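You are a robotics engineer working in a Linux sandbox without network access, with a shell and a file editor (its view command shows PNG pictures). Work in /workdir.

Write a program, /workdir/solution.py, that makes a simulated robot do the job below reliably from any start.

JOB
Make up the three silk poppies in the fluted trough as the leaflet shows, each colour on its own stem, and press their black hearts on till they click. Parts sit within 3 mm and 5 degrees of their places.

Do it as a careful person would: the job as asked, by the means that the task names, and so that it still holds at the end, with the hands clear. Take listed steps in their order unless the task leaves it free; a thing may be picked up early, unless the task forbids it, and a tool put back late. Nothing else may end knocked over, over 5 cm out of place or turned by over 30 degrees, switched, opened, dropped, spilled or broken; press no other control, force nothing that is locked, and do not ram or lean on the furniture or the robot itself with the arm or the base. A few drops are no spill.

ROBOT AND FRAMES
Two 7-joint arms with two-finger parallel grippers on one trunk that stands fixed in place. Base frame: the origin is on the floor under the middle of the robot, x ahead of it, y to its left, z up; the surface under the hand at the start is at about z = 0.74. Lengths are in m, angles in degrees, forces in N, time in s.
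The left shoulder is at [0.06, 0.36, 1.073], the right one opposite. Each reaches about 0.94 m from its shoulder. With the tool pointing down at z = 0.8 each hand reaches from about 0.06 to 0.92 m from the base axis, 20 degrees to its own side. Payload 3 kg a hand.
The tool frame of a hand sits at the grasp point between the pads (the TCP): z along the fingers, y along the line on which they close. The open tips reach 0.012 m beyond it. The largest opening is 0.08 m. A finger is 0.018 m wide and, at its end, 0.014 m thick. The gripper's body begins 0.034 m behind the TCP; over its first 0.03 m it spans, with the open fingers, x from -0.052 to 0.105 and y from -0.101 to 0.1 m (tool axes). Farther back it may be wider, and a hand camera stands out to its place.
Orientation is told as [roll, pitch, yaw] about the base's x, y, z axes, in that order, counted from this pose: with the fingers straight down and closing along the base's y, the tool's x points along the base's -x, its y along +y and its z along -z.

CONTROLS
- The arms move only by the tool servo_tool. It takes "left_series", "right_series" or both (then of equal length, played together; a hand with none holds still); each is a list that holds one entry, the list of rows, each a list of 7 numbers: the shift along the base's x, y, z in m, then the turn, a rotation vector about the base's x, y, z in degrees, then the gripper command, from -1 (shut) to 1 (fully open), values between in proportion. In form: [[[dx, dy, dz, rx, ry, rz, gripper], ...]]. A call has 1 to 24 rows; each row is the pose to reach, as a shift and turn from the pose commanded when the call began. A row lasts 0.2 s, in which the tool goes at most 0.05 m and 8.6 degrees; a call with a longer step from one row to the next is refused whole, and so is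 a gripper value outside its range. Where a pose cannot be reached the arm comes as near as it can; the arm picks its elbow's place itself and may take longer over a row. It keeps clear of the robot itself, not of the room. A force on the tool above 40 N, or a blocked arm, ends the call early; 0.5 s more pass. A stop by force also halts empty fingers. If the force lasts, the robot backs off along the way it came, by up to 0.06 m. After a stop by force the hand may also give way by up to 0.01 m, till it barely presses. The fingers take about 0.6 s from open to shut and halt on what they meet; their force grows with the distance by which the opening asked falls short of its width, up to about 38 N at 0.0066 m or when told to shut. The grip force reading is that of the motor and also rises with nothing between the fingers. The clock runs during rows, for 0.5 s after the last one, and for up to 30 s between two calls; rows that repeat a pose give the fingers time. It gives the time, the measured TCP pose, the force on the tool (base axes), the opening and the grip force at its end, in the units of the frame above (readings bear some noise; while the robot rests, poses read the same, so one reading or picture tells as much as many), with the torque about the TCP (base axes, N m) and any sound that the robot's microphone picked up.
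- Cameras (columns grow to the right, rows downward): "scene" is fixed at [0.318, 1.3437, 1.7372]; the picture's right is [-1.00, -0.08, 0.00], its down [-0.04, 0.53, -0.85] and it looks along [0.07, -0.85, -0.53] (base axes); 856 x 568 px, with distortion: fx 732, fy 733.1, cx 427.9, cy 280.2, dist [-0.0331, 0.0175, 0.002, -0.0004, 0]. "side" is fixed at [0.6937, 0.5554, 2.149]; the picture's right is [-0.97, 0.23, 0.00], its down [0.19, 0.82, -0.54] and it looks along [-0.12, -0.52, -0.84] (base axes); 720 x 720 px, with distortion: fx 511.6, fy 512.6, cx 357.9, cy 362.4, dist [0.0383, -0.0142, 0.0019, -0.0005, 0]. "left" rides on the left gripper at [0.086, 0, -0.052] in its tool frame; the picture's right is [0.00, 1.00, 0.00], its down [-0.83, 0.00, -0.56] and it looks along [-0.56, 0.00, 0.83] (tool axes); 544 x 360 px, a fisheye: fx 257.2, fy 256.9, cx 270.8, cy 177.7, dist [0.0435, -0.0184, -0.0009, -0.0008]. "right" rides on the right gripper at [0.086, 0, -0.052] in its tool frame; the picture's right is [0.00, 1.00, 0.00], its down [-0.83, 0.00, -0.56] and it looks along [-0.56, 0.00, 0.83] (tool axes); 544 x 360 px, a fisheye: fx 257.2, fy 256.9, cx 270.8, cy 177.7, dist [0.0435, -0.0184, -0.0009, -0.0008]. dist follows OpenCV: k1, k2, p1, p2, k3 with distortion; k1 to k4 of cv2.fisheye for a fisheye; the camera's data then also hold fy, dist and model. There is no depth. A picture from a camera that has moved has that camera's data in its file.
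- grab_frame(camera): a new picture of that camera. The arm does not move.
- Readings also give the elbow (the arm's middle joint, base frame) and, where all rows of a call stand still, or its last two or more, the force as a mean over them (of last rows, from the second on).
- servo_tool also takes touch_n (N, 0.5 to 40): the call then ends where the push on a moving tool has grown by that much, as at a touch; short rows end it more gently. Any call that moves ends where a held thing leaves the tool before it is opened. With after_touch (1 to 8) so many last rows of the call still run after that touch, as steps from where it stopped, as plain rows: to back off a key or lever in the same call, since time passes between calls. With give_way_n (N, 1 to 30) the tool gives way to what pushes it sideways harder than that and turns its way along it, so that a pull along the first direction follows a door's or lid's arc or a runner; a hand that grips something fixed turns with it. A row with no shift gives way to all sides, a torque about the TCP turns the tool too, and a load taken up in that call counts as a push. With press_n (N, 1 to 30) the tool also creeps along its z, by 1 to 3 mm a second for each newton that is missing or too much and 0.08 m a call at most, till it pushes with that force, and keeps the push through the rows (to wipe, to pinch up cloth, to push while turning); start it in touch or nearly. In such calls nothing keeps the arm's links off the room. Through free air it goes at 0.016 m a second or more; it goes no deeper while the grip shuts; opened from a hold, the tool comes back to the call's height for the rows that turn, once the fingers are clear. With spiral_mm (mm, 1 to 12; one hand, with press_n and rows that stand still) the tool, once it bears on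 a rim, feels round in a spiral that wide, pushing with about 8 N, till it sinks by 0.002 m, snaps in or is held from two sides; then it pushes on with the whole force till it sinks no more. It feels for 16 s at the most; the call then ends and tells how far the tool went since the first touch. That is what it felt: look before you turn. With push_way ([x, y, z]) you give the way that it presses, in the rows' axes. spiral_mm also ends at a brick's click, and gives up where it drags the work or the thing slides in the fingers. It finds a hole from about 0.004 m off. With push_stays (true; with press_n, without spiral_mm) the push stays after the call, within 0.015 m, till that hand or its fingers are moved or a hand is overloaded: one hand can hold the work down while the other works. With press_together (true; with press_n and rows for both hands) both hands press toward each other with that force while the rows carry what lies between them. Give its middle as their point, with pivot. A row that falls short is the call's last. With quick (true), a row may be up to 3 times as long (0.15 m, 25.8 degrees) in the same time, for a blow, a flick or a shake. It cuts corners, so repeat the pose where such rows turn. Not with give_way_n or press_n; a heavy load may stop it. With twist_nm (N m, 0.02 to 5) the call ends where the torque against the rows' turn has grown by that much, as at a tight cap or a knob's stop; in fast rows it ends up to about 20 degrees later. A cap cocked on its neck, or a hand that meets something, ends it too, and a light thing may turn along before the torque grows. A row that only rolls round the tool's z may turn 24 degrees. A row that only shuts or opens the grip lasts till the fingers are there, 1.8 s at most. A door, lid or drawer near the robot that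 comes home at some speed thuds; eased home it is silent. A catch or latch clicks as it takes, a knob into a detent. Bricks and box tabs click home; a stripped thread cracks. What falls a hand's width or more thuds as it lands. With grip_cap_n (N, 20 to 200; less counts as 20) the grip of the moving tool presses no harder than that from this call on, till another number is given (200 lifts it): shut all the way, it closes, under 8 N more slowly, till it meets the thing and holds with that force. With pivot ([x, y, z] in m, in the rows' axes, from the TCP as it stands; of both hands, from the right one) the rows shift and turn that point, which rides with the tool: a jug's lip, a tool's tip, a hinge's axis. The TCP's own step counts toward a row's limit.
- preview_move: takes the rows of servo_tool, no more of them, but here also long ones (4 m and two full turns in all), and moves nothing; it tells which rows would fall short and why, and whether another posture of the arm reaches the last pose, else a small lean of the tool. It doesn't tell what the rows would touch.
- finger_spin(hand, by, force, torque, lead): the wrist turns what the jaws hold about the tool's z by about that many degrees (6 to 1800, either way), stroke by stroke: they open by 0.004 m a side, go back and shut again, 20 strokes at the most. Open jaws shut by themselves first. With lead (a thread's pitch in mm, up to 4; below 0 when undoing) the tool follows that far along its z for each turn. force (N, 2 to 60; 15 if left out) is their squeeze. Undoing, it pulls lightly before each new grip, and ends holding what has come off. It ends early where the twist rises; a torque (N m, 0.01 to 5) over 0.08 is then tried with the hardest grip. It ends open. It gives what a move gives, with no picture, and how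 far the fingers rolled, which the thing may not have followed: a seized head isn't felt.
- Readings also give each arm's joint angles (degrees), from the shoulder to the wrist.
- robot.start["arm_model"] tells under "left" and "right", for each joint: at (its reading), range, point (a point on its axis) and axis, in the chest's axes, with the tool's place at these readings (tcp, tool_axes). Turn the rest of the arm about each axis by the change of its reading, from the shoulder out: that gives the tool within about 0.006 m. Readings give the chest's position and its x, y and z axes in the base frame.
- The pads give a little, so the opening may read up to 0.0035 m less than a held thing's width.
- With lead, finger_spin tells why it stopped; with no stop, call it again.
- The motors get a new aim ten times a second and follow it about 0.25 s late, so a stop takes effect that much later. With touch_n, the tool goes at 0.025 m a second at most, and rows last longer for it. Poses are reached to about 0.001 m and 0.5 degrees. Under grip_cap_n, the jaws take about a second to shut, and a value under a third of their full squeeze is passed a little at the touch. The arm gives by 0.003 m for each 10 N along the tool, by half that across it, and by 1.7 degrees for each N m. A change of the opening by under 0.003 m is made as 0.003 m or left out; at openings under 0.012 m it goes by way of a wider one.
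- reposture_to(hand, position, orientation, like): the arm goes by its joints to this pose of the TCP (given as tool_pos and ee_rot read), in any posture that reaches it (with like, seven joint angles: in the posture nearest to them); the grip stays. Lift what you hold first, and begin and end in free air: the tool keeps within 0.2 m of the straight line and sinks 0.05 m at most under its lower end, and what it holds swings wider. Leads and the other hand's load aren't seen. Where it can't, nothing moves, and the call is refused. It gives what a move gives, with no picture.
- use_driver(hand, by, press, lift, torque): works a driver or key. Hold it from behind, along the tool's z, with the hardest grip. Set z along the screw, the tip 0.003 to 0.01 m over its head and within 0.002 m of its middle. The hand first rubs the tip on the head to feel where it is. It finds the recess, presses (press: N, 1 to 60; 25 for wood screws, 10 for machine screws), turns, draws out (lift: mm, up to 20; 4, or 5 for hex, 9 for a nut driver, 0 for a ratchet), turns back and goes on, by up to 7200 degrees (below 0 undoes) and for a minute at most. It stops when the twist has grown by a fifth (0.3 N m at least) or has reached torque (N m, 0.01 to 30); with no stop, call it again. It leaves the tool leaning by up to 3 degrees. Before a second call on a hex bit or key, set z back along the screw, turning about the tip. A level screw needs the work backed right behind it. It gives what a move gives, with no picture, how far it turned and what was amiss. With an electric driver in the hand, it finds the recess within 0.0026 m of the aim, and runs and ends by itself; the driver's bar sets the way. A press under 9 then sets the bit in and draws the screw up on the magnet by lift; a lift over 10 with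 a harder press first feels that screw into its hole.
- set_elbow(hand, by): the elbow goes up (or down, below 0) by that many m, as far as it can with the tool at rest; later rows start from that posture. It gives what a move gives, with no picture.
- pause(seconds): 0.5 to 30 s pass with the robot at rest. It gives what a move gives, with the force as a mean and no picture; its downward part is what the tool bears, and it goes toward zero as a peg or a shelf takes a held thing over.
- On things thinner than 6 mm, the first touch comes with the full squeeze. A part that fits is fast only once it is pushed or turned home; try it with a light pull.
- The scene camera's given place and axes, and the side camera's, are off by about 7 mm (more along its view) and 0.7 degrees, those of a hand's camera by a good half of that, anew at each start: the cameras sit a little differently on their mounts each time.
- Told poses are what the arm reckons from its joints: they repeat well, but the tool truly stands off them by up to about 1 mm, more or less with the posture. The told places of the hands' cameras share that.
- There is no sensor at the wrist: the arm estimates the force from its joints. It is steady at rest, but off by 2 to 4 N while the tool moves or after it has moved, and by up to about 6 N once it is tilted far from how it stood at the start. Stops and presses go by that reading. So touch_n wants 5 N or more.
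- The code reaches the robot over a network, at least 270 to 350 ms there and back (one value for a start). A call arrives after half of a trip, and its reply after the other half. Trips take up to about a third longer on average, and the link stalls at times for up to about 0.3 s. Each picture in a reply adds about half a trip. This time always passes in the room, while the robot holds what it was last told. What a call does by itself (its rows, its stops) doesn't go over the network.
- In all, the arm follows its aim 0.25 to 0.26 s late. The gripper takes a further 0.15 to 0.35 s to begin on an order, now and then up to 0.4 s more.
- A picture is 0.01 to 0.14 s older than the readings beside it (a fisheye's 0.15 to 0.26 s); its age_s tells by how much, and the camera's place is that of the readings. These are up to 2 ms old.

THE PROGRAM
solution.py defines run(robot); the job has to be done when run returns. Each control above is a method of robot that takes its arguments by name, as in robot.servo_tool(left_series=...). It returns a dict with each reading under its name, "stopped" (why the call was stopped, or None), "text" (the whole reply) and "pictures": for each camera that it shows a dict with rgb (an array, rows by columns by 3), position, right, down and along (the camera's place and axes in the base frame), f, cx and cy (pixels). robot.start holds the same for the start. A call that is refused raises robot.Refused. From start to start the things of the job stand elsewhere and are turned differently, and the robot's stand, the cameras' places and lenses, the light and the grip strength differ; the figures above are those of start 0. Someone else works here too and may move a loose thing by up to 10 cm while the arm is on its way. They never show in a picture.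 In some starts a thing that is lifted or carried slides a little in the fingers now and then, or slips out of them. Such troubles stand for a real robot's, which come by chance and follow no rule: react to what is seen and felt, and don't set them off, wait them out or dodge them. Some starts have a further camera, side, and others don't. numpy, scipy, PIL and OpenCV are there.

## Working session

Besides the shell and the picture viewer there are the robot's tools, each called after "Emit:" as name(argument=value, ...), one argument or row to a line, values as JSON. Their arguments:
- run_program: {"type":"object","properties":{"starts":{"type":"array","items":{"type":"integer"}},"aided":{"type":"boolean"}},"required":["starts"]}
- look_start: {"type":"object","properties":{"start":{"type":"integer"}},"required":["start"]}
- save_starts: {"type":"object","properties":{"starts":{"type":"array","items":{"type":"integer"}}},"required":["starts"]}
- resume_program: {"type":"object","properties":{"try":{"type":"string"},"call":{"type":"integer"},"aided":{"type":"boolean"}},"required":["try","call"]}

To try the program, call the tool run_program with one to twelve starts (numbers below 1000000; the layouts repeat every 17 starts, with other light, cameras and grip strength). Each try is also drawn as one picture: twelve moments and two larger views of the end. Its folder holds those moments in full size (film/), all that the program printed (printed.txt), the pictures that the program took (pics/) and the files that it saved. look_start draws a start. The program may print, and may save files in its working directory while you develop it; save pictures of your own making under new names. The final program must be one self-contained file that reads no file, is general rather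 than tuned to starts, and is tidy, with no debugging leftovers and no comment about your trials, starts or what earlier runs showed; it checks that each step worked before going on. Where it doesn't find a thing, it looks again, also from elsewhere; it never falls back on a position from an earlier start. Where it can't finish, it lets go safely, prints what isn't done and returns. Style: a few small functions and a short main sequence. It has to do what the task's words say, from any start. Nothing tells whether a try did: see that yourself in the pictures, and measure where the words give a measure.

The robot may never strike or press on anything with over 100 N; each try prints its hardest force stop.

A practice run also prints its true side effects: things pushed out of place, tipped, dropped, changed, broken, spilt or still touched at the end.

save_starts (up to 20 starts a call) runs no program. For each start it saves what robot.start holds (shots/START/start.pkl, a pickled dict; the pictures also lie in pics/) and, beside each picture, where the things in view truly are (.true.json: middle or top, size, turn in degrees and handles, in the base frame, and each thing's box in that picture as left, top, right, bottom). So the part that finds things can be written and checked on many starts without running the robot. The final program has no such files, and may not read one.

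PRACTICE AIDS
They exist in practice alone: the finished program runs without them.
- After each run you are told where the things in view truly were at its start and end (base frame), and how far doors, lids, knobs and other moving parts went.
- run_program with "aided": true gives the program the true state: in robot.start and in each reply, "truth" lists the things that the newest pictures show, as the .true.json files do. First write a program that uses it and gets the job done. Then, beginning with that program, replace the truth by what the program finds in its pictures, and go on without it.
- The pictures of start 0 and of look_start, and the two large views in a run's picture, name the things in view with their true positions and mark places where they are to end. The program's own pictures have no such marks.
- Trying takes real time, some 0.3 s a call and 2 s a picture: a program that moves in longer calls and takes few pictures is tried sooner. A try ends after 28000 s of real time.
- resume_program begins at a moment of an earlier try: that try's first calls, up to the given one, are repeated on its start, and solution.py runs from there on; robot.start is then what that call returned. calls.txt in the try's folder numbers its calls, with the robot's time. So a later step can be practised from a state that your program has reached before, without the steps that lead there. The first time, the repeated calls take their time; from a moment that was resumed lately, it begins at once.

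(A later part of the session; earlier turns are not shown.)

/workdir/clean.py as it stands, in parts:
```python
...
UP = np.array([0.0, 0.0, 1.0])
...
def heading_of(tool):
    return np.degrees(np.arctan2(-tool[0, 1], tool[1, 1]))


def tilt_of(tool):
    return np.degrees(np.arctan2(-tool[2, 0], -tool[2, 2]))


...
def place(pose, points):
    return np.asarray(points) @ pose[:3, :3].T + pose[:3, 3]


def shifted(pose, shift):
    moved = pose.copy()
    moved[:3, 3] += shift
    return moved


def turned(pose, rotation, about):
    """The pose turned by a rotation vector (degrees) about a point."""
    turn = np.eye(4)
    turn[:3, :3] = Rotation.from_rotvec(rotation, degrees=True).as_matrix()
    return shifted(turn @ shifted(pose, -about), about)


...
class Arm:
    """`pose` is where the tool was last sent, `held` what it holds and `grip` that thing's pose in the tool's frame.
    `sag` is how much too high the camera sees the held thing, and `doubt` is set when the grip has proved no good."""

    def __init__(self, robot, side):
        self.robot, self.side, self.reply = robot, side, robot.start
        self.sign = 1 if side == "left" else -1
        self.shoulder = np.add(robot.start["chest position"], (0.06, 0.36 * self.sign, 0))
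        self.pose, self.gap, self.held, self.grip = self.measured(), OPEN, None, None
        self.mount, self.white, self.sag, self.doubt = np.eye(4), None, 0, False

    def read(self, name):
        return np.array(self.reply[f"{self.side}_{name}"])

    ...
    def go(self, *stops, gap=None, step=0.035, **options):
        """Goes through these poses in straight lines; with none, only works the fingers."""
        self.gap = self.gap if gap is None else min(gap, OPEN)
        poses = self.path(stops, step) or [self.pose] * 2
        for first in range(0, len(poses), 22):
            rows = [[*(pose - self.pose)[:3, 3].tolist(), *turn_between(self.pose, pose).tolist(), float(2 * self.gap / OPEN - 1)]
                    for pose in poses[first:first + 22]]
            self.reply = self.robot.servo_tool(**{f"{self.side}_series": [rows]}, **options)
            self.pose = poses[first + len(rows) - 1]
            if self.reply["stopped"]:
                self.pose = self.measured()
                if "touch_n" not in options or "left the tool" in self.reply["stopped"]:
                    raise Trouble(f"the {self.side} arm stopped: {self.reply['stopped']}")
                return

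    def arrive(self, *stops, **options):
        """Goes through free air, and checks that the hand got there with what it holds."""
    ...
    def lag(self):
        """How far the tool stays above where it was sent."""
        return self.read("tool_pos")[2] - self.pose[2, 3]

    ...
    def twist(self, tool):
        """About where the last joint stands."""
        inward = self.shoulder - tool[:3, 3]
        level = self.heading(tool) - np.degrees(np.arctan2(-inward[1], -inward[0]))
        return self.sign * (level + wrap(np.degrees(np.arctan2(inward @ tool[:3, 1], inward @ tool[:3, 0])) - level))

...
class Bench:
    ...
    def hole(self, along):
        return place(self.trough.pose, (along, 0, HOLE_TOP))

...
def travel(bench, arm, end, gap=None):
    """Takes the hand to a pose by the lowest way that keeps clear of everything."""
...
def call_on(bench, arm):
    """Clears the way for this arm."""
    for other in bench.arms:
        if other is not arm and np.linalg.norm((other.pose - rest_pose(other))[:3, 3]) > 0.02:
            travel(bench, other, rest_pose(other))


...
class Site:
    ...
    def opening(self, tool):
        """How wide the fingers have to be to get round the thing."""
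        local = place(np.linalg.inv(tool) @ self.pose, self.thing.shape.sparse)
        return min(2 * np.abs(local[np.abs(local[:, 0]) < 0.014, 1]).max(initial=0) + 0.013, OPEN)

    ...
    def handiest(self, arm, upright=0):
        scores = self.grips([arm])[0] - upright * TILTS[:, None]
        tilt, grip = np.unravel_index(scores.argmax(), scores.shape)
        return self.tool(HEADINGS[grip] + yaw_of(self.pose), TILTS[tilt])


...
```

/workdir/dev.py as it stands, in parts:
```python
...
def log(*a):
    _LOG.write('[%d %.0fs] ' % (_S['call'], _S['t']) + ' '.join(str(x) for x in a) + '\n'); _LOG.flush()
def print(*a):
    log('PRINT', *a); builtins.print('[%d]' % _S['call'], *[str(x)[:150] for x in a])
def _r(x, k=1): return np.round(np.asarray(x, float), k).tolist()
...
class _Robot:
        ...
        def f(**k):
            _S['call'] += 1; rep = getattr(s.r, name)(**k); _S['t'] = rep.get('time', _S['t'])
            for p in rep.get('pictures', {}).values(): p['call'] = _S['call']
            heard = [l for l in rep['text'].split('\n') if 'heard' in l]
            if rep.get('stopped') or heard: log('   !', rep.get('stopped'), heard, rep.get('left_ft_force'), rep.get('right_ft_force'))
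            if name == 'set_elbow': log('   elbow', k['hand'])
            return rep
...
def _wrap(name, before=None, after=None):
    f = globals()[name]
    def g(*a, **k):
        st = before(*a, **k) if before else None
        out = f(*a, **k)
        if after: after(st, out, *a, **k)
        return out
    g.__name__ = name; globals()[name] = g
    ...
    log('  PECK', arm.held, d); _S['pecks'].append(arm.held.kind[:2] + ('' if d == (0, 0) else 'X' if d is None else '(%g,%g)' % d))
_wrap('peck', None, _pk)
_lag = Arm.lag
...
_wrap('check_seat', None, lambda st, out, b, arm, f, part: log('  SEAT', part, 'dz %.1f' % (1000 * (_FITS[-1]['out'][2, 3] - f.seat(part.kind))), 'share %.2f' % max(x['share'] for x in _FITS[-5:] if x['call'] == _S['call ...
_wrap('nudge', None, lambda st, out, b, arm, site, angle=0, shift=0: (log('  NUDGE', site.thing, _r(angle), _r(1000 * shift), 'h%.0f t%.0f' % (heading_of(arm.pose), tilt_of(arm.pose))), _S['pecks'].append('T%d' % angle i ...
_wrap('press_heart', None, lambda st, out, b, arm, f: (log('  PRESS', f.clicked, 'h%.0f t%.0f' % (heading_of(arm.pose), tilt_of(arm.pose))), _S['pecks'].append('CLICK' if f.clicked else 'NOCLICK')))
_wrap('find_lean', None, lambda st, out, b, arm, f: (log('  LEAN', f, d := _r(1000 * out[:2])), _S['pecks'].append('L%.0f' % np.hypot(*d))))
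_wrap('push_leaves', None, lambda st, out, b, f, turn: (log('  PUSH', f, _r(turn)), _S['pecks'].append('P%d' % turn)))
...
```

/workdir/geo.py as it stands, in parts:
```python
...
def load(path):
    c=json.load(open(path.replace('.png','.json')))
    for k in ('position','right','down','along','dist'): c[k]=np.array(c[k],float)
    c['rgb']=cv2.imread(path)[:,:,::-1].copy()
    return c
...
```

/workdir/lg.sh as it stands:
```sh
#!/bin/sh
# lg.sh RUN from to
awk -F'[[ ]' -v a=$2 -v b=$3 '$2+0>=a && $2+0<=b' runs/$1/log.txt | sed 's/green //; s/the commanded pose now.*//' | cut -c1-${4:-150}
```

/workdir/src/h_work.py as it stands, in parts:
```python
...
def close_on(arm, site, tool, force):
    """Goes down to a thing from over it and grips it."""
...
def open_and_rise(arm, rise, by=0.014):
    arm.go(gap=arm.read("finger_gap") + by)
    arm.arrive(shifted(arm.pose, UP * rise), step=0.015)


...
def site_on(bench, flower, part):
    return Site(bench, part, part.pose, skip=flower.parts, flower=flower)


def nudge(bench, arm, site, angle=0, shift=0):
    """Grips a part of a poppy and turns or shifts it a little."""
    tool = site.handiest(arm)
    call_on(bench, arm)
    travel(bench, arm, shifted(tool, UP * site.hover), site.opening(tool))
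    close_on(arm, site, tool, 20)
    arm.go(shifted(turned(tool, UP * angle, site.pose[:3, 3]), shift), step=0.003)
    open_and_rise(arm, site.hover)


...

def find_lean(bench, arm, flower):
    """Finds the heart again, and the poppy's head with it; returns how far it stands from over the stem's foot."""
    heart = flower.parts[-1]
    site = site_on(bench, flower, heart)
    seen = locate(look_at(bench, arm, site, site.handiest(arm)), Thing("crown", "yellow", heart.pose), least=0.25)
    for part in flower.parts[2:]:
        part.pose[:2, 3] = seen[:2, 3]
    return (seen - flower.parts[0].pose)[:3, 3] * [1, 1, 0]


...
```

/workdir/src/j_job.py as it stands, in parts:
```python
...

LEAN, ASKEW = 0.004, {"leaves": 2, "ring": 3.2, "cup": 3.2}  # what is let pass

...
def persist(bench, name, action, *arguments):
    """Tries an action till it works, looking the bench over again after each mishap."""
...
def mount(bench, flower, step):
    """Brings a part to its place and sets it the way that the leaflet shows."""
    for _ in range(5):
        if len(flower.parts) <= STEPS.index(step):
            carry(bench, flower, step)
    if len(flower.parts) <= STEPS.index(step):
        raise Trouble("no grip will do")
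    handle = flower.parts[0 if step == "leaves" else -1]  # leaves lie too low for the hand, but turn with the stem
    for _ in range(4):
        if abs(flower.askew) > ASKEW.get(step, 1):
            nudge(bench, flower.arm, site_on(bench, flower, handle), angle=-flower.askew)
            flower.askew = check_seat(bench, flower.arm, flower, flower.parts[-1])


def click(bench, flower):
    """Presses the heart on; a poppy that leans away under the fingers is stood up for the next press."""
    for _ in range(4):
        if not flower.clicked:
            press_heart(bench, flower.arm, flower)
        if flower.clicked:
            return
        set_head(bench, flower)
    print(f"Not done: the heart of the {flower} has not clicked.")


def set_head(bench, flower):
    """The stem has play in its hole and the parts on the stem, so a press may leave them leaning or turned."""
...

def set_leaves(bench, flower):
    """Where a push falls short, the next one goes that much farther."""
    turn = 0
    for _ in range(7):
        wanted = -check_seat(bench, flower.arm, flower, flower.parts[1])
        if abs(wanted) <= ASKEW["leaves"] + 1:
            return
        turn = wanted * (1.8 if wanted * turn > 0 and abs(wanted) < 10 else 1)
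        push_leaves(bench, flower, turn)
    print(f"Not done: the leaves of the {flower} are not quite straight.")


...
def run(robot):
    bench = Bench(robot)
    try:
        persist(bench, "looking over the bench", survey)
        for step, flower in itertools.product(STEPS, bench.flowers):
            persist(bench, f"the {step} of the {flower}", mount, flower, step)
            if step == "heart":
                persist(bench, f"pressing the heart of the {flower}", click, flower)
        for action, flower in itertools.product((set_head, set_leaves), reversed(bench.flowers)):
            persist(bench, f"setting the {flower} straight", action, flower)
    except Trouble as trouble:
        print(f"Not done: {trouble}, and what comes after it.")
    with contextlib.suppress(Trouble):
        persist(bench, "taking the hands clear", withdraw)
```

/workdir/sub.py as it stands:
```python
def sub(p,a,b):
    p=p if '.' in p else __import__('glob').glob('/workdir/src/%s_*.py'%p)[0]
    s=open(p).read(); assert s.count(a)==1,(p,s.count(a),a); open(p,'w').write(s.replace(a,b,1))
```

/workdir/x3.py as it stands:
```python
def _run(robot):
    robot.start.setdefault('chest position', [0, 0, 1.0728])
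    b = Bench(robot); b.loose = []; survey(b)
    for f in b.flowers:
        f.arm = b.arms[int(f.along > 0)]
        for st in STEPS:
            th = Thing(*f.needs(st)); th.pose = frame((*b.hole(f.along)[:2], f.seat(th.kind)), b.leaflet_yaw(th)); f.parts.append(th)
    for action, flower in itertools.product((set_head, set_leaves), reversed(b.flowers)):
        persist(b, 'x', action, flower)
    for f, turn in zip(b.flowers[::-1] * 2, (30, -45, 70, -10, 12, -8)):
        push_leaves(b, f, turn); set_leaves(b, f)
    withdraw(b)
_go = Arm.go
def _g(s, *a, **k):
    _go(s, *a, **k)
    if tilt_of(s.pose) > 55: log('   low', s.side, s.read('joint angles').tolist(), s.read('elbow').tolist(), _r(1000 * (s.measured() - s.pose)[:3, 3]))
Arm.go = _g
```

```bash
cd /workdir && cat src/c_camera.py src/d_survey.py; cat simplan.py; cat t4.py
```

```text
# ---------------------------------------------------------------- pictures

SWELL = 0.4
CAMERA_AT = np.array([0.0863, 0.0, -0.052])
CAMERA_AXES = np.array([[0, 1, 0], [-0.827, 0, -0.5622], [-0.5622, 0, 0.827]])


def ramp(values, low, high):
    return np.clip((values - low) / (high - low), 0, 1)


class View:
    """A hand camera's picture. `mount` is the camera's offset from its told place, `white` the table's colour."""

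    def __init__(self, picture, gap, mount, white):
        self.picture, self.gap, self.white = picture, gap, white
        self.rgb = picture["rgb"].astype(np.float32)
        told = np.array([picture["right"], picture["down"], picture["along"]], float)
        self.tool = np.eye(4)
        self.tool[:3, :3] = Rotation.from_matrix(told.T @ CAMERA_AXES).as_matrix()
        self.tool[:3, 3] = picture["position"] - self.tool[:3, :3] @ CAMERA_AT
        self.camera = np.eye(4)
        self.camera[:3, :3] = CAMERA_AXES.T
        self.camera[:3, 3] = CAMERA_AT
        self.camera = self.tool @ mount @ self.camera
        self.tints = {}
        rows, columns = np.indices(self.rgb.shape[:2])
        self.clear = (np.hypot(columns - picture["cx"], rows - picture["cy"]) < 272).astype(np.uint8)
        self.clear[:3] = self.clear[-3:] = self.clear[:, :3] = self.clear[:, -3:] = 0

    def seen_from(self, pose):
        """The same view, with coordinates counted in the frame `pose`."""
        view = copy.copy(self)
        view.camera = np.linalg.inv(pose) @ self.camera
        return view

    def without(self, *clouds):
        """The same view, blind where the convex hulls of these points cover it."""
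        view = copy.copy(self)
        view.clear = self.clear.copy()
        for points in clouds:
            cv2.fillConvexPoly(view.clear, cv2.convexHull(np.rint(self.project(points)).astype(np.int32)), 0)
        return view

    def project(self, points):
        lens, local = self.picture, (points - self.camera[:3, 3]) @ self.camera[:3, :3]
        radius = np.hypot(local[..., 0], local[..., 1]) + 1e-12
        angle = np.arctan2(radius, local[..., 2])
        bent = angle * np.polyval([*lens["dist"][::-1], 1], np.minimum(angle, 1.25) ** 2)
        return local[..., :2] * (bent / radius)[..., None] * [lens["f"], lens["fy"]] + [lens["cx"], lens["cy"]]

    def sample(self, image, pixels, method=cv2.INTER_LINEAR):
        grid = pixels.reshape(-1, pixels.shape[-2], 2).astype(np.float32)
        return cv2.remap(image, grid, None, method).reshape(pixels.shape[:-1] + image.shape[2:])

    def sees(self, pixels):
        return self.sample(self.clear, pixels, cv2.INTER_NEAREST)

    def tint(self, colour):
        """How much each pixel looks like this colour (0 to 1), whatever the shade that it lies in."""
        if not self.tints:
            shade = np.log((cv2.GaussianBlur(self.rgb, (0, 0), 0.9) + 4) / (self.white + 4)).astype(np.float32)
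            red, blue, light = shade[..., 0] - shade[..., 1], shade[..., 2] - shade[..., 1], shade.mean(-1)
            green = ramp(-red - 0.35 * blue, 0.03, 0.15) * ramp(blue, 0.15, 0.05)
            self.tints.update(
                red=ramp(red, 0.25, 0.5), blue=ramp(blue - red, 0.08, 0.3), green=green,
                cream=ramp(red - blue, 0.17, 0.33) * ramp(red + 0.55 * blue, 0.08, 0.03) * ramp(red, -0.06, 0.02),
                yellow=ramp(-blue, 0.35, 0.65), white=ramp(light, -1.15, -0.8) * (1 - green), dark=ramp(light, -0.3, -1.8),
                black=np.maximum(ramp(light, -0.8, -1.4), ramp(-blue, 0.25, 0.5)))
            self.tints["deep green"] = green * ramp(-red - blue, 0.55, 0.75).clip(0.4)
        return self.tints[colour]


def outline(view, shape, pose, fine=4):
    """The model's outline in the picture: its pixels, their outward normals and the model's points there."""
    pixels = view.project(place(pose, shape.points))
    corner = np.floor(pixels.min(0)) - 2
    canvas = np.zeros(((pixels.max(0) - corner + 3) * fine).astype(int)[::-1], np.uint8)
    for quad in np.rint((pixels - corner) * fine * 16).astype(np.int32)[shape.quads]:
        cv2.fillConvexPoly(canvas, quad, 1, cv2.LINE_8, 4)
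    loops = [loop[:, 0] / fine + corner for loop in cv2.findContours(canvas, cv2.RETR_EXTERNAL, cv2.CHAIN_APPROX_NONE)[0]]
    along = np.concatenate([unit(ndimage.gaussian_filter1d(loop, fine, 0, 1, mode="wrap"))[::6] for loop in loops])
    contour = np.concatenate([ndimage.gaussian_filter1d(loop, fine / 2, 0, mode="wrap")[::6] for loop in loops])
    return contour, along[:, ::-1] * [-1, 1], shape.points[cKDTree(pixels).query(contour)[1]]


def edges(view, colour, pixels, normals, reach):
    """How far along each normal the thing's colour ends in the picture, and how sure that is."""
    steps = np.arange(-reach - 2, reach + 2.1, 0.25)
    lines = np.array([pixels[:, None] + steps[:, None] * normals[:, None] + side * normals[:, None, ::-1] * [-1, 1]
                      for side in (-1, 0, 1)])
    profile = view.sample(view.rgb, lines, cv2.INTER_CUBIC).mean(0)
    slope = 4 * np.linalg.norm(ndimage.gaussian_filter1d(profile, 2.5, 1, 1, mode="nearest"), axis=2)
    tint = view.sample(view.tint(colour), lines).mean(0)
    ends = np.maximum(tint[:, :-16] - tint[:, 16:], 0) * view.sees(lines).min(0)[:, 8:-8]
    before, here, after = slope[:, 7:-9], slope[:, 8:-8], slope[:, 9:-7]
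    sure = (here >= before) * (here >= after) * ramp(here, 1, 7) * ramp(ends, 0, 0.5)
    best = np.arange(len(pixels)), np.argmax(sure * np.sqrt(here) * np.exp(-0.5 * (steps[8:-8] / reach) ** 2), 1)
    bend = np.minimum(before[best] - 2 * here[best] + after[best], -1e-6)
    return steps[8:-8][best[1]] + 0.125 * (before[best] - after[best]) / bend * (sure[best] > 0), sure[best]


def fit(views, thing, pose, spread, reaches=(6, 3, 2, 1.5)):
    """Moves the thing's model from `pose` onto its edges; returns the pose and the share of the outline that fits.

    `spread` tells how far it may be off: along x, y, z (mm) and about them (degrees). A seventh unknown takes up
    how much blur makes the thing look thicker or thinner."""
    scale = np.array(spread) * [1e-3, 1e-3, 1e-3, 1, 1, 1]
    middle = place(pose, UP * thing.shape.hold)

    def moved(change):
        return shifted(turned(pose, (change * scale)[3:], middle), (change * scale)[:3])

    change = np.zeros(6)
    for reach in reaches:
        now, nudged, rows = moved(change), [moved(change + nudge) for nudge in 1e-3 * np.eye(6)], []
        for view in views:
            pixels, normals, points = outline(view, thing.shape, now)
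            motion = np.array([view.project(place(other, points)) for other in nudged]) - view.project(place(now, points))
            rows.append(np.c_[1e3 * (motion * normals).sum(2).T, np.full(len(pixels), SWELL),
                              *edges(view, thing.colour, pixels, normals, reach), view.sees(pixels)])
        rows = np.concatenate(rows)
        slopes, offsets, sure, seen = rows[:, :7], *rows[:, 7:].T
        weights = sure
        for _ in range(8):
            step = np.linalg.solve(slopes.T @ (slopes * weights[:, None]) + np.eye(7), slopes.T @ (weights * offsets) - [*change, 0])
            misses = offsets - slopes @ step
            weights = sure / (1 + (misses / (0.3 * reach)) ** 2)
        change += step[:6]
    return moved(change), np.sum((np.abs(misses) < 0.8) & (sure > 0.2)) / max(seen.sum(), 20)


def grid(radius, step, depth=0):
    across, down = (np.arange(-(size // step), size // step + 1) * step / 1000 for size in (radius, depth))
    return np.stack(np.meshgrid(across, across, down), -1).reshape(-1, 3)


def search(views, thing, poses, shifts):
    """Of these poses and shifts, the one at which the thing's colour best ends at its outline, and how well."""
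    found = []
    for pose in poses:
        total, seen = np.zeros((2, len(shifts)))
        for view in views:
            pixels, normals, points = outline(view, thing.shape, pose, fine=2)
            points = place(pose, points)
            pixels = pixels + view.project(points + shifts[:, None]) - view.project(points)
            inner, outer, tint = pixels - 1.3 * normals, pixels + 2.5 * normals, view.tint(thing.colour)
            visible = view.sees(inner) * view.sees(outer)
            total += ((view.sample(tint, inner) - view.sample(tint, outer)) * visible).sum(1)
            seen += np.maximum(visible.sum(1), len(points) / 3)
        found.append((shifted(pose, shifts[np.argmax(total / seen)]), np.max(total / seen)))
    return max(found, key=lambda pair: pair[1])


# ---------------------------------------------------------------- finding things

BENCH = np.stack(np.meshgrid(np.arange(0.54, 1.13, 0.002), np.arange(-0.56, 0.54, 0.002), [TABLE]), -1)[:, :, 0]
FINGER = np.array([[(-9, 0, -2), (9, 14, 12)], [(-10, 0, -12), (10, 17, 0)], [(-11, 0, -36), (11, 28, -12)]]) / 1000


def finger_boxes(gap):
    """Each finger's tip and root as (low, high) corners in the tool's frame."""
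    finger = FINGER + (0, gap / 2, 0)
    return np.concatenate([finger, np.sort(finger * (1, -1, 1), 1)])


def corners(box):
    return np.array(list(itertools.product(*np.transpose(box))))


def without_hand(view):
    palm = [[[0, y, -0.05], [0.024, y + 0.02, -0.034]] for y in np.arange(-0.1, 0.09, 0.02)]
    return view.without(*(place(view.tool, corners(box)) for box in [*finger_boxes(view.gap), *palm]))


def table_colour(views):
    pixels = np.concatenate([view.sample(view.rgb, at)[view.sees(at) > 0] for view in views
                             for at in [view.project(BENCH[::4, ::4])]])
    return np.median(pixels[pixels.sum(1) > np.percentile(pixels.sum(1), 60)], 0)


def camera_mount(views):
    """How the camera sits off its told place, from where the open finger pads show."""
    views, pads = [view.seen_from(view.tool) for view in views], Thing("pads", "dark")
    pose, _ = search(views[:1], pads, [np.eye(4)], grid(16, 2, 18))
    pose, _ = search(views, pads, [pose], grid(3, 0.75, 3))
    return np.linalg.inv(fit(views, pads, pose, (3, 3, 3, 0.3, 0.3, 0.3), (3, 2, 1.5))[0])


def spots(views, colour, heights, size, count):
    """The places on the bench over which, at these heights, the colour gathers in a patch of about this size."""
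    total, seen = np.zeros((2, *BENCH.shape[:2]))
    for view, height in itertools.product(views, heights):
        pixels = view.project(BENCH + UP * height)
        total += view.sample(view.tint(colour), pixels) * view.sees(pixels)
        seen += view.sees(pixels)
    heat, blur = total / np.maximum(seen, len(heights)), size / 0.008
    heat = ndimage.gaussian_filter(heat, blur) - ndimage.gaussian_filter(heat, 3 * blur)
    peaks = (heat == ndimage.maximum_filter(heat, int(4 * blur) + 3)) & (heat > 0.06)
    return BENCH[peaks][np.argsort(-heat[peaks])[:count]]


def nearest_views(views, point, count=2):
    """The views that show the point best."""
    def worth(view):
        around = view.project(point + grid(20, 10))
        return view.sees(around).mean() / np.linalg.norm(view.camera[:3, 3] - point)
    return sorted(views, key=worth, reverse=True)[:count]


def spins(pose, period, step):
    return [pose @ frame(yaw=yaw) for yaw in np.arange(0, period or 1, step)]


def ends_at_top(views, stem, pose):
    """How clearly the green ends where this stem's top would be (0 to 1)."""
    def green(low, high):
        pixels = [view.project(place(pose, np.linspace(low, high, 6)[:, None] * UP)) for view in views]
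        return sum((view.sample(cv2.dilate(view.tint("green"), None), at) * view.sees(at)).sum()
                   for view, at in zip(views, pixels)) / max(sum(view.sees(at).sum() for view, at in zip(views, pixels)), 1)
    return green(stem.shape.height - 0.018, stem.shape.height - 0.006) - green(stem.shape.height + 0.008, stem.shape.height + 0.02)


def sightings(views, thing):
    """Where things like this one stand upright in the views, as (score, pose)."""
    shape, is_stem = thing.shape, "stem" in thing.kind
    if thing.kind == "foam":
        seeds, step, shifts = spots(views, "green", [shape.height], 0.2, 2), 3, grid(39, 3)
    elif is_stem:
        seeds, step, shifts = spots(views, "green", np.arange(0.04, 0.135, 0.01), 0.006, 6) + UP * 0.004, 1, grid(6, 1.5)
    else:
        seeds, step, shifts = spots(views, thing.colour, [shape.middle[2]], shape.width, 14), 12, grid(10, 2)
    for seed in seeds:
        near = nearest_views(views, seed + UP * shape.hold)
        pose, _ = search(near, thing, spins(frame(seed), shape.spin, step), shifts)
        pose, _ = fit(near, thing, pose, (3, 3, 1, 2, 2, 0) if is_stem else (3, 3, 1, 0, 0, 8), (3, 2, 1.5))
        score = search(near, thing, [pose], grid(0, 1))[1]
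        yield (score + ends_at_top(views, thing, pose)) / 2 if is_stem else score, pose
from load import *
import time,sys
from lay import things
NAMES={'leaves':'leaf pair','calyx':'flower calyx','ring':'wide petal ring','cup':'small petal cup'}
def true_bench(s):
    class R: start=pickle.load(open(f'shots/{s}/start.pkl','rb'))
    b=Bench(R); T=things(s); t=[t for t in T if 'trough' in t['name']][0]; b.trough.pose=frame((*t['centre'][:2],TABLE),t['yaw'])
    b.leaflet.pose=pickle.load(open('leaflets.pkl','rb'))[s]
    rng=np.random.default_rng(s); T=[T[i] for i in rng.permutation(len(T))]
    for th in b.loose:
        if th.kind=='heart': continue
        t=[t for t in T if t['name']==NAMES.get(th.kind,th.kind)][0]; T.remove(t); th.pose=frame((*t['centre'][:2],t['foot_top_z'][0]),t['yaw'])
    b.find_rack(); return b
def sim(s,b=None):
    b=b or true_bench(s); out=''; t0=time.time()
    for step in STEPS[:-1]:
        out+=' | '+step[:2]
        for f in b.flowers:
            for leg in range(3):
                c=[t for t in b.loose if (t.kind,t.colour)==f.needs(step)] if leg==0 else [th]
                try:
                    goal,found=ways(b,f,c[0]); site,arm,tool=choose_grip(b,c,found); th=site.thing
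                    arm.held=th; arm.grip=np.linalg.inv(tool)@th.pose; to,pose=choose_drop(arm,found); t2=pose@np.linalg.inv(arm.grip); arm.held=None
                except Trouble as e: th=c[0]; out+=' !!(%.2f,%.2f)'%tuple(th.pose[:2,3]); b.arms[0].held=b.arms[1].held=None; to=goal; pose=goal.pose
                else: out+=('>' if leg else ' ')+'%s%.0f,%.0f'%(arm.side[0],site.room(arm,tool),to.room(arm,t2))
                th.pose=pose
                if to is goal: break
            b.loose.remove(th)
            if step!='stem': th.pose=frame((*f.top()[:2],f.seat(th.kind)),yaw_of(pose))
            f.parts.append(th)
    print(s,round(time.time()-t0),out,flush=True)
if __name__=='__main__':
    for s in sys.argv[1:]: sim(int(s))
from simplan import *
AW={0:[(0.88,-0.16)],5:[(0.81,0.08),(0.87,-0.19)],10:[(0.88,0.03)],13:[(0.84,0.09)],14:[(0.86,-0.15)],16:[(0.85,-0.15)]}
def draw(b,s):
    im=np.full((300,520,3),255,np.uint8); px=lambda p:np.c_[260-p[:,1]*520,300-(p[:,0]-0.53)*520].astype(int)
    for x in np.arange(0.6,1.1,0.1): cv2.line(im,tuple(px(np.array([[x,1]]))[0].tolist()),tuple(px(np.array([[x,-1]]))[0].tolist()),(220,220,220))
    for t in [b.trough,b.rack,b.leaflet,*b.loose]:
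        if t.pose is None: continue
        for u,v in px(place(t.pose,t.shape.points)): cv2.circle(im,(int(u),int(v)),0,dict(green=(0,140,0),red=(0,0,255),blue=(255,0,0),cream=(0,160,200),white=(150,150,150))[t.colour],-1)
    cv2.putText(im,str(s),(5,25),0,0.8,(0,0,0),2); return im
def best_room(b,th):
    site=Site(b,th,th.pose); r=by_grip(site.rooms(b.arms),yaw_of(th.pose))+grippable(th); i=np.unravel_index(r.argmax(),r.shape)
    return r.max(),b.arms[i[0]].side[0],TILTS[i[1]],wrap(HEADINGS[i[2]]+yaw_of(th.pose))
def stand(b):
    for f in b.flowers:
        st=[t for t in b.loose if t.kind==f.stem][0]; st.pose=frame(b.hole(f.along)-UP*HOLE_DEPTH)
if __name__=='__main__':
  if sys.argv[1]=='draw':
    ims=[draw(true_bench(s),s) for s in AW]; cv2.imwrite('v/o.png',np.vstack([np.hstack(ims[:3]),np.hstack(ims[3:])]))
  else:
   for s in map(int,sys.argv[1:]):
    for p in AW[s]:
        b=true_bench(s); th=min([t for t in b.loose if t.pose is not None],key=lambda t:np.linalg.norm(t.pose[:2,3]-p)); P0=b.trough.pose.copy(); out=''
        b.loose=[t for t in b.loose if t is th or 'stem' in t.kind]
        for dx,dy in ((-0.04,0),(-0.03,0.03),(-0.03,-0.03),(-0.07,0),(-0.1,0)):
            b.trough.pose=shifted(P0,(dx,dy,0)); stand(b); out+=' (%d,%d): %.0f %s t%d h%d'%(dx*100,dy*100,*best_room(b,th))
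        print(s,th.kind,out,flush=True)
```

```bash
cd /workdir && cat > e1.py <<'EOF'
from sub import sub
import re
s=open('src/j_job.py').read()
a=s.index('def click('); b=s.index('def set_leaves(')
s=s[:a]+'''def click(bench, flower):
    """Presses the heart on, and leaves the poppy upright: its stem has play in the hole."""
    for _ in range(5):
        lean = find_lean(bench, flower.arm, flower)
        upright = np.linalg.norm(lean) < LEAN
        if flower.clicked and upright:
            return
        press_heart(bench, flower.arm, flower, lean * (not upright))
    print(f"Not done: the {flower} still leans." if flower.clicked else f"Not done: the heart of the {flower} has not clicked.")


'''+s[b:]
s=s.replace('''        for action, flower in itertools.product((set_head, set_leaves), reversed(bench.flowers)):
            persist(bench, f"setting the {flower} straight", action, flower)
''','''        for flower in reversed(bench.flowers):
            persist(bench, f"turning the leaves of the {flower}", set_leaves, flower)
''').replace('LEAN, ASKEW = 0.004,','LEAN, ASKEW = 0.003,')
s=s.replace('nudge(bench, flower.arm, site_on(bench, flower, handle), angle=-flower.askew)','twist(bench, flower.arm, site_on(bench, flower, handle), -flower.askew)')
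open('src/j_job.py','w').write(s)
s=open('src/h_work.py').read()
a=s.index('def nudge('); b=s.index('def find_lean(')
s=s[:a]+'''def twist(bench, arm, site, angle):
    """Grips a part of a poppy and turns it a little."""
    tool = site.handiest(arm, upright=0.2)
    call_on(bench, arm)
    travel(bench, arm, shifted(tool, UP * site.hover), site.opening(tool))
    close_on(arm, site, tool, 20)
    arm.go(turned(tool, UP * angle, site.pose[:3, 3]))
    open_and_rise(arm, site.hover)


def press_heart(bench, arm, flower, lean):
    """Bears on the heart with the edge of the shut fingertips, draws the poppy back by its lean, and presses on,
    a few newtons at a time, till the heart clicks."""
    heart = flower.parts[-1]
    tool = site_on(bench, flower, heart).handiest(arm, upright=0.5)
    tool[:3, 3] = place(heart.pose, UP * heart.shape.height) - tool[:3, :3] @ (np.interp(tilt_of(tool), (0, 10), (0, 0.007)), 0, 0.012)
    call_on(bench, arm)
    travel(bench, arm, shifted(tool, UP * 0.04))
    arm.arrive(shifted(tool, UP * 0.035), gap=0, grip_cap_n=200)
    arm.arrive(shifted(tool, UP * 0.012), step=0.01)
    rest, snaps = arm.read("ft_force")[2], arm.snaps
    for depth in np.arange(-0.003, 0.025, 0.002):
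        arm.go(shifted(tool, -UP * depth), step=0.004)
        bears = arm.lag() > 0.0015
        if bears and lean.any():
            tool, lean = shifted(tool, -lean), 0 * lean
            arm.go(shifted(tool, -UP * depth), step=0.002)
        flower.clicked |= arm.snaps > snaps
        if (flower.clicked and not lean.any()) or arm.read("ft_force")[2] - rest > 30:
            break
    arm.go(shifted(tool, UP * 0.006), step=0.003)
    arm.go(shifted(tool, UP * 0.04), step=0.01)
    flower.clicked |= arm.snaps > snaps


'''+s[b:]
open('src/h_work.py','w').write(s)
sub('e','''            self.pose = poses[first + len(rows) - 1]
''','''            self.pose, self.snaps = poses[first + len(rows) - 1], self.snaps + ("snap" in self.reply["text"])
''')
sub('e','self.mount, self.white, self.sag, self.doubt = np.eye(4), None, 0, False','self.mount, self.white, self.sag, self.doubt, self.snaps = np.eye(4), None, 0, False, 0')
sub('e','''`sag` is how much too high the camera sees the held thing, and `doubt` is set when the grip has proved no good."""''','''`sag` is how much too high the camera sees the held thing, `doubt` is set when the grip has proved no good,
    and `snaps` counts the clicks heard."""''')
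s=open('dev.py').read()
a=s.index("_wrap('nudge'"); b=s.index("_wrap('find_lean'")
s=s[:a]+'''_wrap('twist', None, lambda st, out, b, arm, site, angle: (log('  TWIST', site.thing, _r(angle), 'h%.0f t%.0f' % (heading_of(arm.pose), tilt_of(arm.pose))), _S['pecks'].append('T%d' % angle)))
_wrap('press_heart', None, lambda st, out, b, arm, f, lean: (log('  PRESS', f.clicked, _r(1000 * lean), 'h%.0f t%.0f' % (heading_of(arm.pose), tilt_of(arm.pose))), _S['pecks'].append('CLICK' if f.clicked else 'NOCLICK')))
'''+s[b:]
s=s.replace("_wrap('peck', None, _pk)","_wrap('peck', lambda *a: _S.pop('lags', 0), _pk)")
open('dev.py','w').write(s)
s=open('x3.py').read()
s=s.replace('''    for action, flower in itertools.product((set_head, set_leaves), reversed(b.flowers)):
        persist(b, 'x', action, flower)
''','''    for f in b.flowers: f.clicked = True
    for action, flower in itertools.product((click, set_leaves), reversed(b.flowers)):
        persist(b, 'x', action, flower)
''')
open('x3.py','w').write(s)
EOF
python3 e1.py && grep -n "def twist" src/* ; ./mk.sh x3.py; grep -h "snap" runs/028_start205/log.txt | head -3; tail -5 runs/028_start210/calls.txt
```

```text
src/e_arm.py:105:    def twist(self, tool):
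src/h_work.py:215:def twist(bench, arm, site, angle):
1262 clean.py
[559 1057s]    ! None ['heard: snap'] [-1.0, 0.8, 0.5] [1.0, -0.9, 11.2]
[617 1162s]    ! None ['heard: snap'] [-0.3, -1.0, 13.8] [0.6, -0.6, -0.5]
[678 1258s]    ! None ['heard: snap'] [-0.5, 0.6, 15.8] [2.3, -0.3, -0.4]
767 1373.3 s grab_frame
768 1374.9 s servo_tool
769 1375.3 s grab_frame
770 1379.1 s servo_tool
771 1380.1 s servo_tool
```

```bash
cd /workdir && sed -i 's/^def twist(bench/def turn_part(bench/' src/h_work.py && sed -i 's/ twist(bench, flower.arm/ turn_part(bench, flower.arm/' src/j_job.py && sed -i "s/_wrap('twist'/_wrap('turn_part'/" dev.py && ./mk.sh x3.py
```

```text
1262 clean.py
```

Emit:
resume_program(
  try="028_start210",
  call=771,
)

```text
start 210: the program ran to its end; ended at 1645 s after 135 calls; force stops 1, the hardest at 51 N; side effects: none; picture: runs/030_start210/film.png
truly, at the start (base frame, m): fluted trough middle [0.782, -0.044, 0.767], turned -91.0 degrees; short stem middle [0.86, 0.198, 0.812], turned -90.0 degrees; leaf pair middle [0.794, 0.134, 0.748], turned -91.0 degrees; flower calyx middle [0.714, 0.056, 0.744], turned -87.0 degrees; wide petal ring middle [0.829, -0.309, 0.748], turned -79.0 degrees; small petal cup middle [0.609, -0.425, 0.751], turned -86.0 degrees; long stem middle [0.86, 0.299, 0.842], turned -90.0 degrees; leaf pair middle [0.804, 0.249, 0.748], turned -64.0 degrees; flower calyx middle [0.715, 0.231, 0.744], turned -60.0 degrees; wide petal ring middle [0.897, -0.43, 0.748], turned -33.0 degrees; small petal cup middle [0.615, -0.184, 0.751], turned -51.0 degrees; medium stem middle [0.86, 0.247, 0.827], turned -90.0 degrees; leaf pair middle [0.787, 0.397, 0.748], turned 4.0 degrees; flower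 calyx middle [0.594, 0.176, 0.744], turned -10.0 degrees; wide petal ring middle [0.811, -0.212, 0.748], turned -3.0 degrees; small petal cup middle [0.653, -0.262, 0.751], turned -13.0 degrees
truly, at the end (base frame, m): fluted trough middle [0.782, -0.044, 0.767], turned -91.0 degrees; short stem middle [0.784, 0.042, 0.826], turned -118.0 degrees; leaf pair middle [0.782, -0.043, 0.854], turned -67.0 degrees; flower calyx middle [0.785, 0.043, 0.871], turned -104.0 degrees; wide petal ring middle [0.785, 0.043, 0.884], turned -163.0 degrees; small petal cup middle [0.785, 0.043, 0.892], turned -126.0 degrees; long stem middle [0.782, -0.044, 0.856], turned -114.0 degrees; leaf pair middle [0.784, 0.043, 0.83], turned -40.0 degrees; flower calyx middle [0.782, -0.044, 0.931], turned -62.0 degrees; wide petal ring middle [0.782, -0.044, 0.944], turned 54.0 degrees; small petal cup middle [0.782, -0.044, 0.952], turned 18.0 degrees; medium stem middle [0.781, -0.129, 0.841], turned -179.0 degrees; leaf pair middle [0.781, -0.129, 0.842], turned -64.0 degrees; flower calyx middle [0.781, -0.129, 0.901], turned -27.0 degrees; wide petal ring middle [0.781, -0.129, 0.914], turned -16.0 degrees; small petal cup middle [0.781, -0.129, 0.922], turned 99.0 degrees
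[36] x: the left arm fell short
[60] x: the right arm stopped: stopped in row 9 (left hand): the force on the tool passed its limit at 51 N (the readings are from after the stop) (hand on
[65] x: the left arm fell short
[83] x: the right arm fell short
Traceback (most recent call last):
  File "solution.py", line 1327, in run
    try: _run(_Robot(robot))
         ~~~~^^^^^^^^^^^^^^^
  File "solution.py", line 1342, in _run
    push_leaves(b, f, turn); set_leaves(b, f)
                             ~~~~~~~~~~^^^^^^
  File "solution.py", line 1237, in set_leaves
    push_leaves(bench, flower, turn)
    ~~~~~~~~~~~^^^^^^^^^^^^^^^^^^^^^
  File "solution.py", line 1300, in g
    out = f(*a, **k)
  File "solution.py", line 1157, in push_leaves
    arm.arrive(sweep[0], sweep[1], step=0.012)
    ~~~~~~~~~~^^^^^^^^^^^^^^^^^^^^^^^^^^^^^^^^
  File "solution.py", line 499, in arrive
    raise Trouble(f"the {self.side} arm fell short")
<run_path>.Trouble: the left arm fell short

calls 135 sim 1644.9 real 205 L1 L1 L1 P58 P9 P-3 P30
```

```bash
cd /workdir && ./lg.sh 030_start210 20 140 230 | grep -v SURVEY | head -70
```

```text
[24 1418s]   locate yellow crown 3 [782.3, -43.8, 948.6] y-90.7 l0.0 d [0.6, 0.7, 3.6] share 0.66
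[24 1418s]   LEAN cream poppy [0.6, 0.7]
[31 1433s]   locate yellow crown 3 [779.6, -130.2, 918.0] y-90.7 l0.0 d [-1.2, -0.7, 3.0] share 0.63
[31 1433s]   LEAN blue poppy [-1.2, -0.7]
[33 1437s]   SEAT leaves dz -1.1 share 0.71 yaw err 3.3
[36 1447s]    low left [97.3, 98.7, -74.5, 106.4, 163.7, 30.8, -70.6] [0.0999, 0.0429, 1.004] [-51.4, 15.4, 5.3]
[36 1447s] PRINT x: the left arm fell short
[37 1448s]    low left [97.3, 98.6, -74.5, 106.4, 163.7, 30.8, -70.6] [0.0999, 0.0429, 1.004] [0.0, 0.1, 0.1]
[38 1450s]    low left [95.3, 83.5, -73.3, 108.7, 159.0, 28.9, -81.4] [0.1091, 0.037, 1.085] [-0.1, 0.8, 0.2]
[39 1451s]    elbow left
[42 1457s]    elbow left
[45 1461s]    elbow left
[54 1477s]    elbow left
[56 1480s]   SEAT leaves dz -1.6 share 0.78 yaw err 2.6
[57 1483s]    elbow left
[59 1485s]   SEAT leaves dz 0.0 share 0.74 yaw err -0.8
[60 1490s]    ! stopped in row 9 (left hand): the force on the tool passed its limit at 51 N (the readings are from after the stop) (hand on the other arm); the commanded pose is now the measured one [] [-0.2, -0.5, -0.3] [0.8, -1
[60 1490s] PRINT x: the right arm stopped: stopped in row 9 (left hand): the force on the tool passed its limit at 51 N (the readings are from after the stop) (hand on the other arm); the commanded pose is now the measured one
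[63 1497s]    elbow right
[65 1501s] PRINT x: the left arm fell short
[80 1524s]   SEAT leaves dz -2.7 share 0.69 yaw err -59.0
[81 1526s]    elbow right
[83 1531s]    low right [139.2, -60.7, -119.3, 118.2, -163.7, 45.6, 118.7] [0.3309, -0.4979, 1.193] [-52.1, -8.2, 4.8]
[83 1531s] PRINT x: the right arm fell short
[84 1533s]    low right [139.3, -60.7, -119.3, 118.2, -163.7, 45.7, 118.7] [0.331, -0.498, 1.192] [0.1, 0.4, 0.0]
[85 1534s]    low right [131.0, -65.9, -109.4, 121.2, -158.5, 47.1, 105.8] [0.315, -0.535, 1.1771] [-0.4, -0.1, -0.1]
[86 1536s]    elbow right
[95 1551s]    elbow right
[102 1564s]    elbow right
[104 1567s]   SEAT leaves dz -3.4 share 0.58 yaw err -58.1
[106 1572s]    low right [72.6, 79.1, -55.5, 107.7, 28.3, -27.9, 48.4] [0.2199, -0.0762, 1.087] [-0.1, 0.2, -0.0]
[108 1580s]    low right [65.3, 77.3, -53.7, 106.4, 23.3, -31.9, 48.1] [0.2539, -0.0978, 1.0949] [-0.1, 0.4, 0.4]
[109 1584s]   PUSH blue poppy 58.1
[111 1585s]   SEAT leaves dz -3.1 share 0.78 yaw err -5.1
[113 1594s]    low right [-37.5, 68.6, 60.6, 108.1, -163.4, 55.8, 117.6] [0.3489, -0.4911, 1.1509] [0.9, 0.7, 1.1]
[114 1596s]    low right [-37.1, 70.0, 60.8, 105.9, -163.8, 54.8, 116.6] [0.351, -0.49, 1.1429] [0.5, 0.5, -0.1]
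[115 1599s]   PUSH blue poppy 9.1
[116 1602s]    elbow right
[118 1604s]   SEAT leaves dz -3.0 share 0.80 yaw err 3.1
[119 1606s]    elbow right
[121 1612s]    low right [82.0, 89.6, -75.5, 108.8, -26.5, -12.6, 117.5] [0.1829, -0.0577, 1.0549] [0.3, 0.9, -0.3]
[122 1613s]    low right [81.4, 88.9, -75.1, 107.3, -26.6, -11.5, 116.9] [0.1861, -0.0591, 1.0578] [0.7, 0.5, 0.3]
[123 1617s]   PUSH blue poppy -3.1
[125 1618s]   SEAT leaves dz -2.9 share 0.80 yaw err 1.5
[128 1629s]    low left [74.9, 87.7, -60.0, 90.3, 30.8, -16.9, 50.5] [0.2121, 0.072, 1.044] [0.5, -0.3, 0.3]
[129 1632s]    low left [71.8, 88.5, -60.2, 86.5, 30.2, -16.0, 50.3] [0.2268, 0.0811, 1.0399] [1.0, -0.1, 0.5]
[130 1635s]   PUSH red poppy 30.0
[131 1637s]    elbow left
[133 1638s]   SEAT leaves dz -0.5 share 0.79 yaw err 25.8
[135 1645s]    low left [97.5, 98.4, -74.5, 105.9, 163.5, 30.4, -70.7] [0.098, 0.043, 1.0051] [-50.4, 16.0, 6.2]
[135 1645s] Traceback (most recent call last):
```

View /workdir/runs/030_start210/film.png

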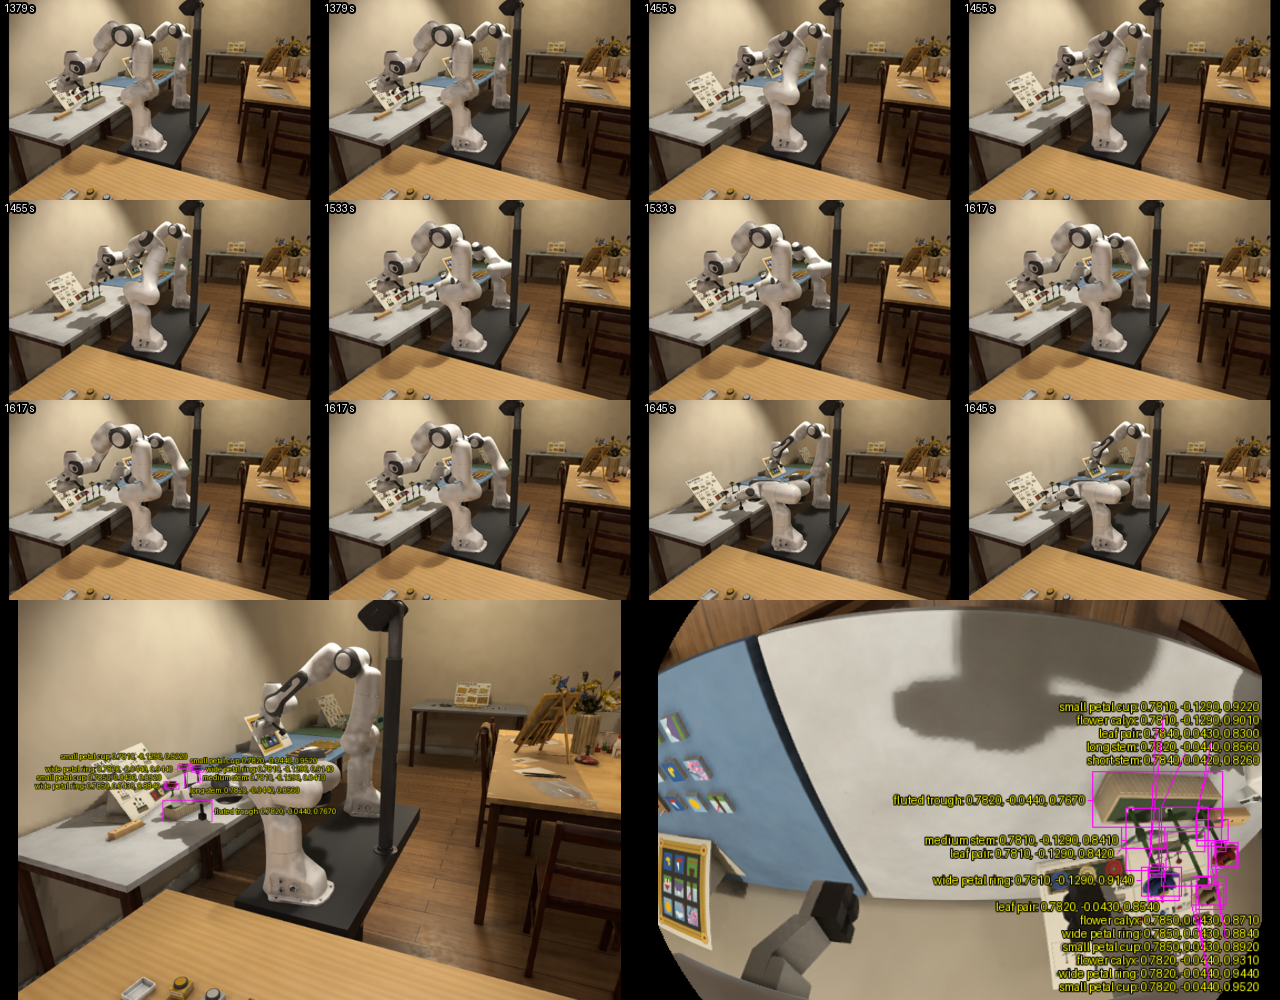

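```bash
cd /workdir; python3 -c "
import pickle
s=pickle.load(open('shots/0/start.pkl','rb'))
m=s['arm_model']['left']
print(type(m))
import pprint; pprint.pprint(m,width=200,compact=True)
"; ls *.py | tr '\n' ' '
```

```text
<class 'dict'>
{'at': [2.26, -14.05, 4.82, 144.61, 1.54, 49.38, 5.9],
 'axis': [[0.0, 0.0, -1.0], [0.0394, 0.9992, 0.0], [0.2426, -0.0096, -0.9701], [0.1206, 0.9925, 0.0204], [-0.7553, 0.0784, 0.6507], [0.1033, 0.9947, 0.0], [-0.0004, 0.0001, 1.0]],
 'point': [[0.06, 0.36, 0.0], [0.06, 0.36, 0.0], [-0.0167, 0.363, 0.3065], [0.0628, 0.353, 0.3265], [0.4059, 0.3151, 0.1393], [0.4059, 0.3151, 0.1393], [0.4935, 0.306, 0.0323]],
 'range': [[-164.0, 164.0], [-99.0, 99.0], [-164.0, 164.0], [6.0, 174.0], [-164.0, 164.0], [-33.0, 179.0], [-209.0, 119.0]],
 'slides': [False, False, False, False, False, False, False],
 'tcp': [0.4935, 0.306, -0.0677],
 'tool_axes': [[-1.0, 0.0005, -0.0004], [0.0005, 1.0, -0.0001], [0.0004, -0.0001, -1.0]]}
ba.py base.py clean.py dbg.py dev.py e1.py ev.py geo.py lay.py lib0.py load.py mont.py shapefit.py shw.py sil.py simplan.py solution.py sub.py sv.py t.py t1.py t10.py t11.py t12.py t13.py t2.py t3.py t4.py t5.py t6.py t7.py t8.py t9.py t_exp.py vf.py x1.py x2.py x3.py 
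```

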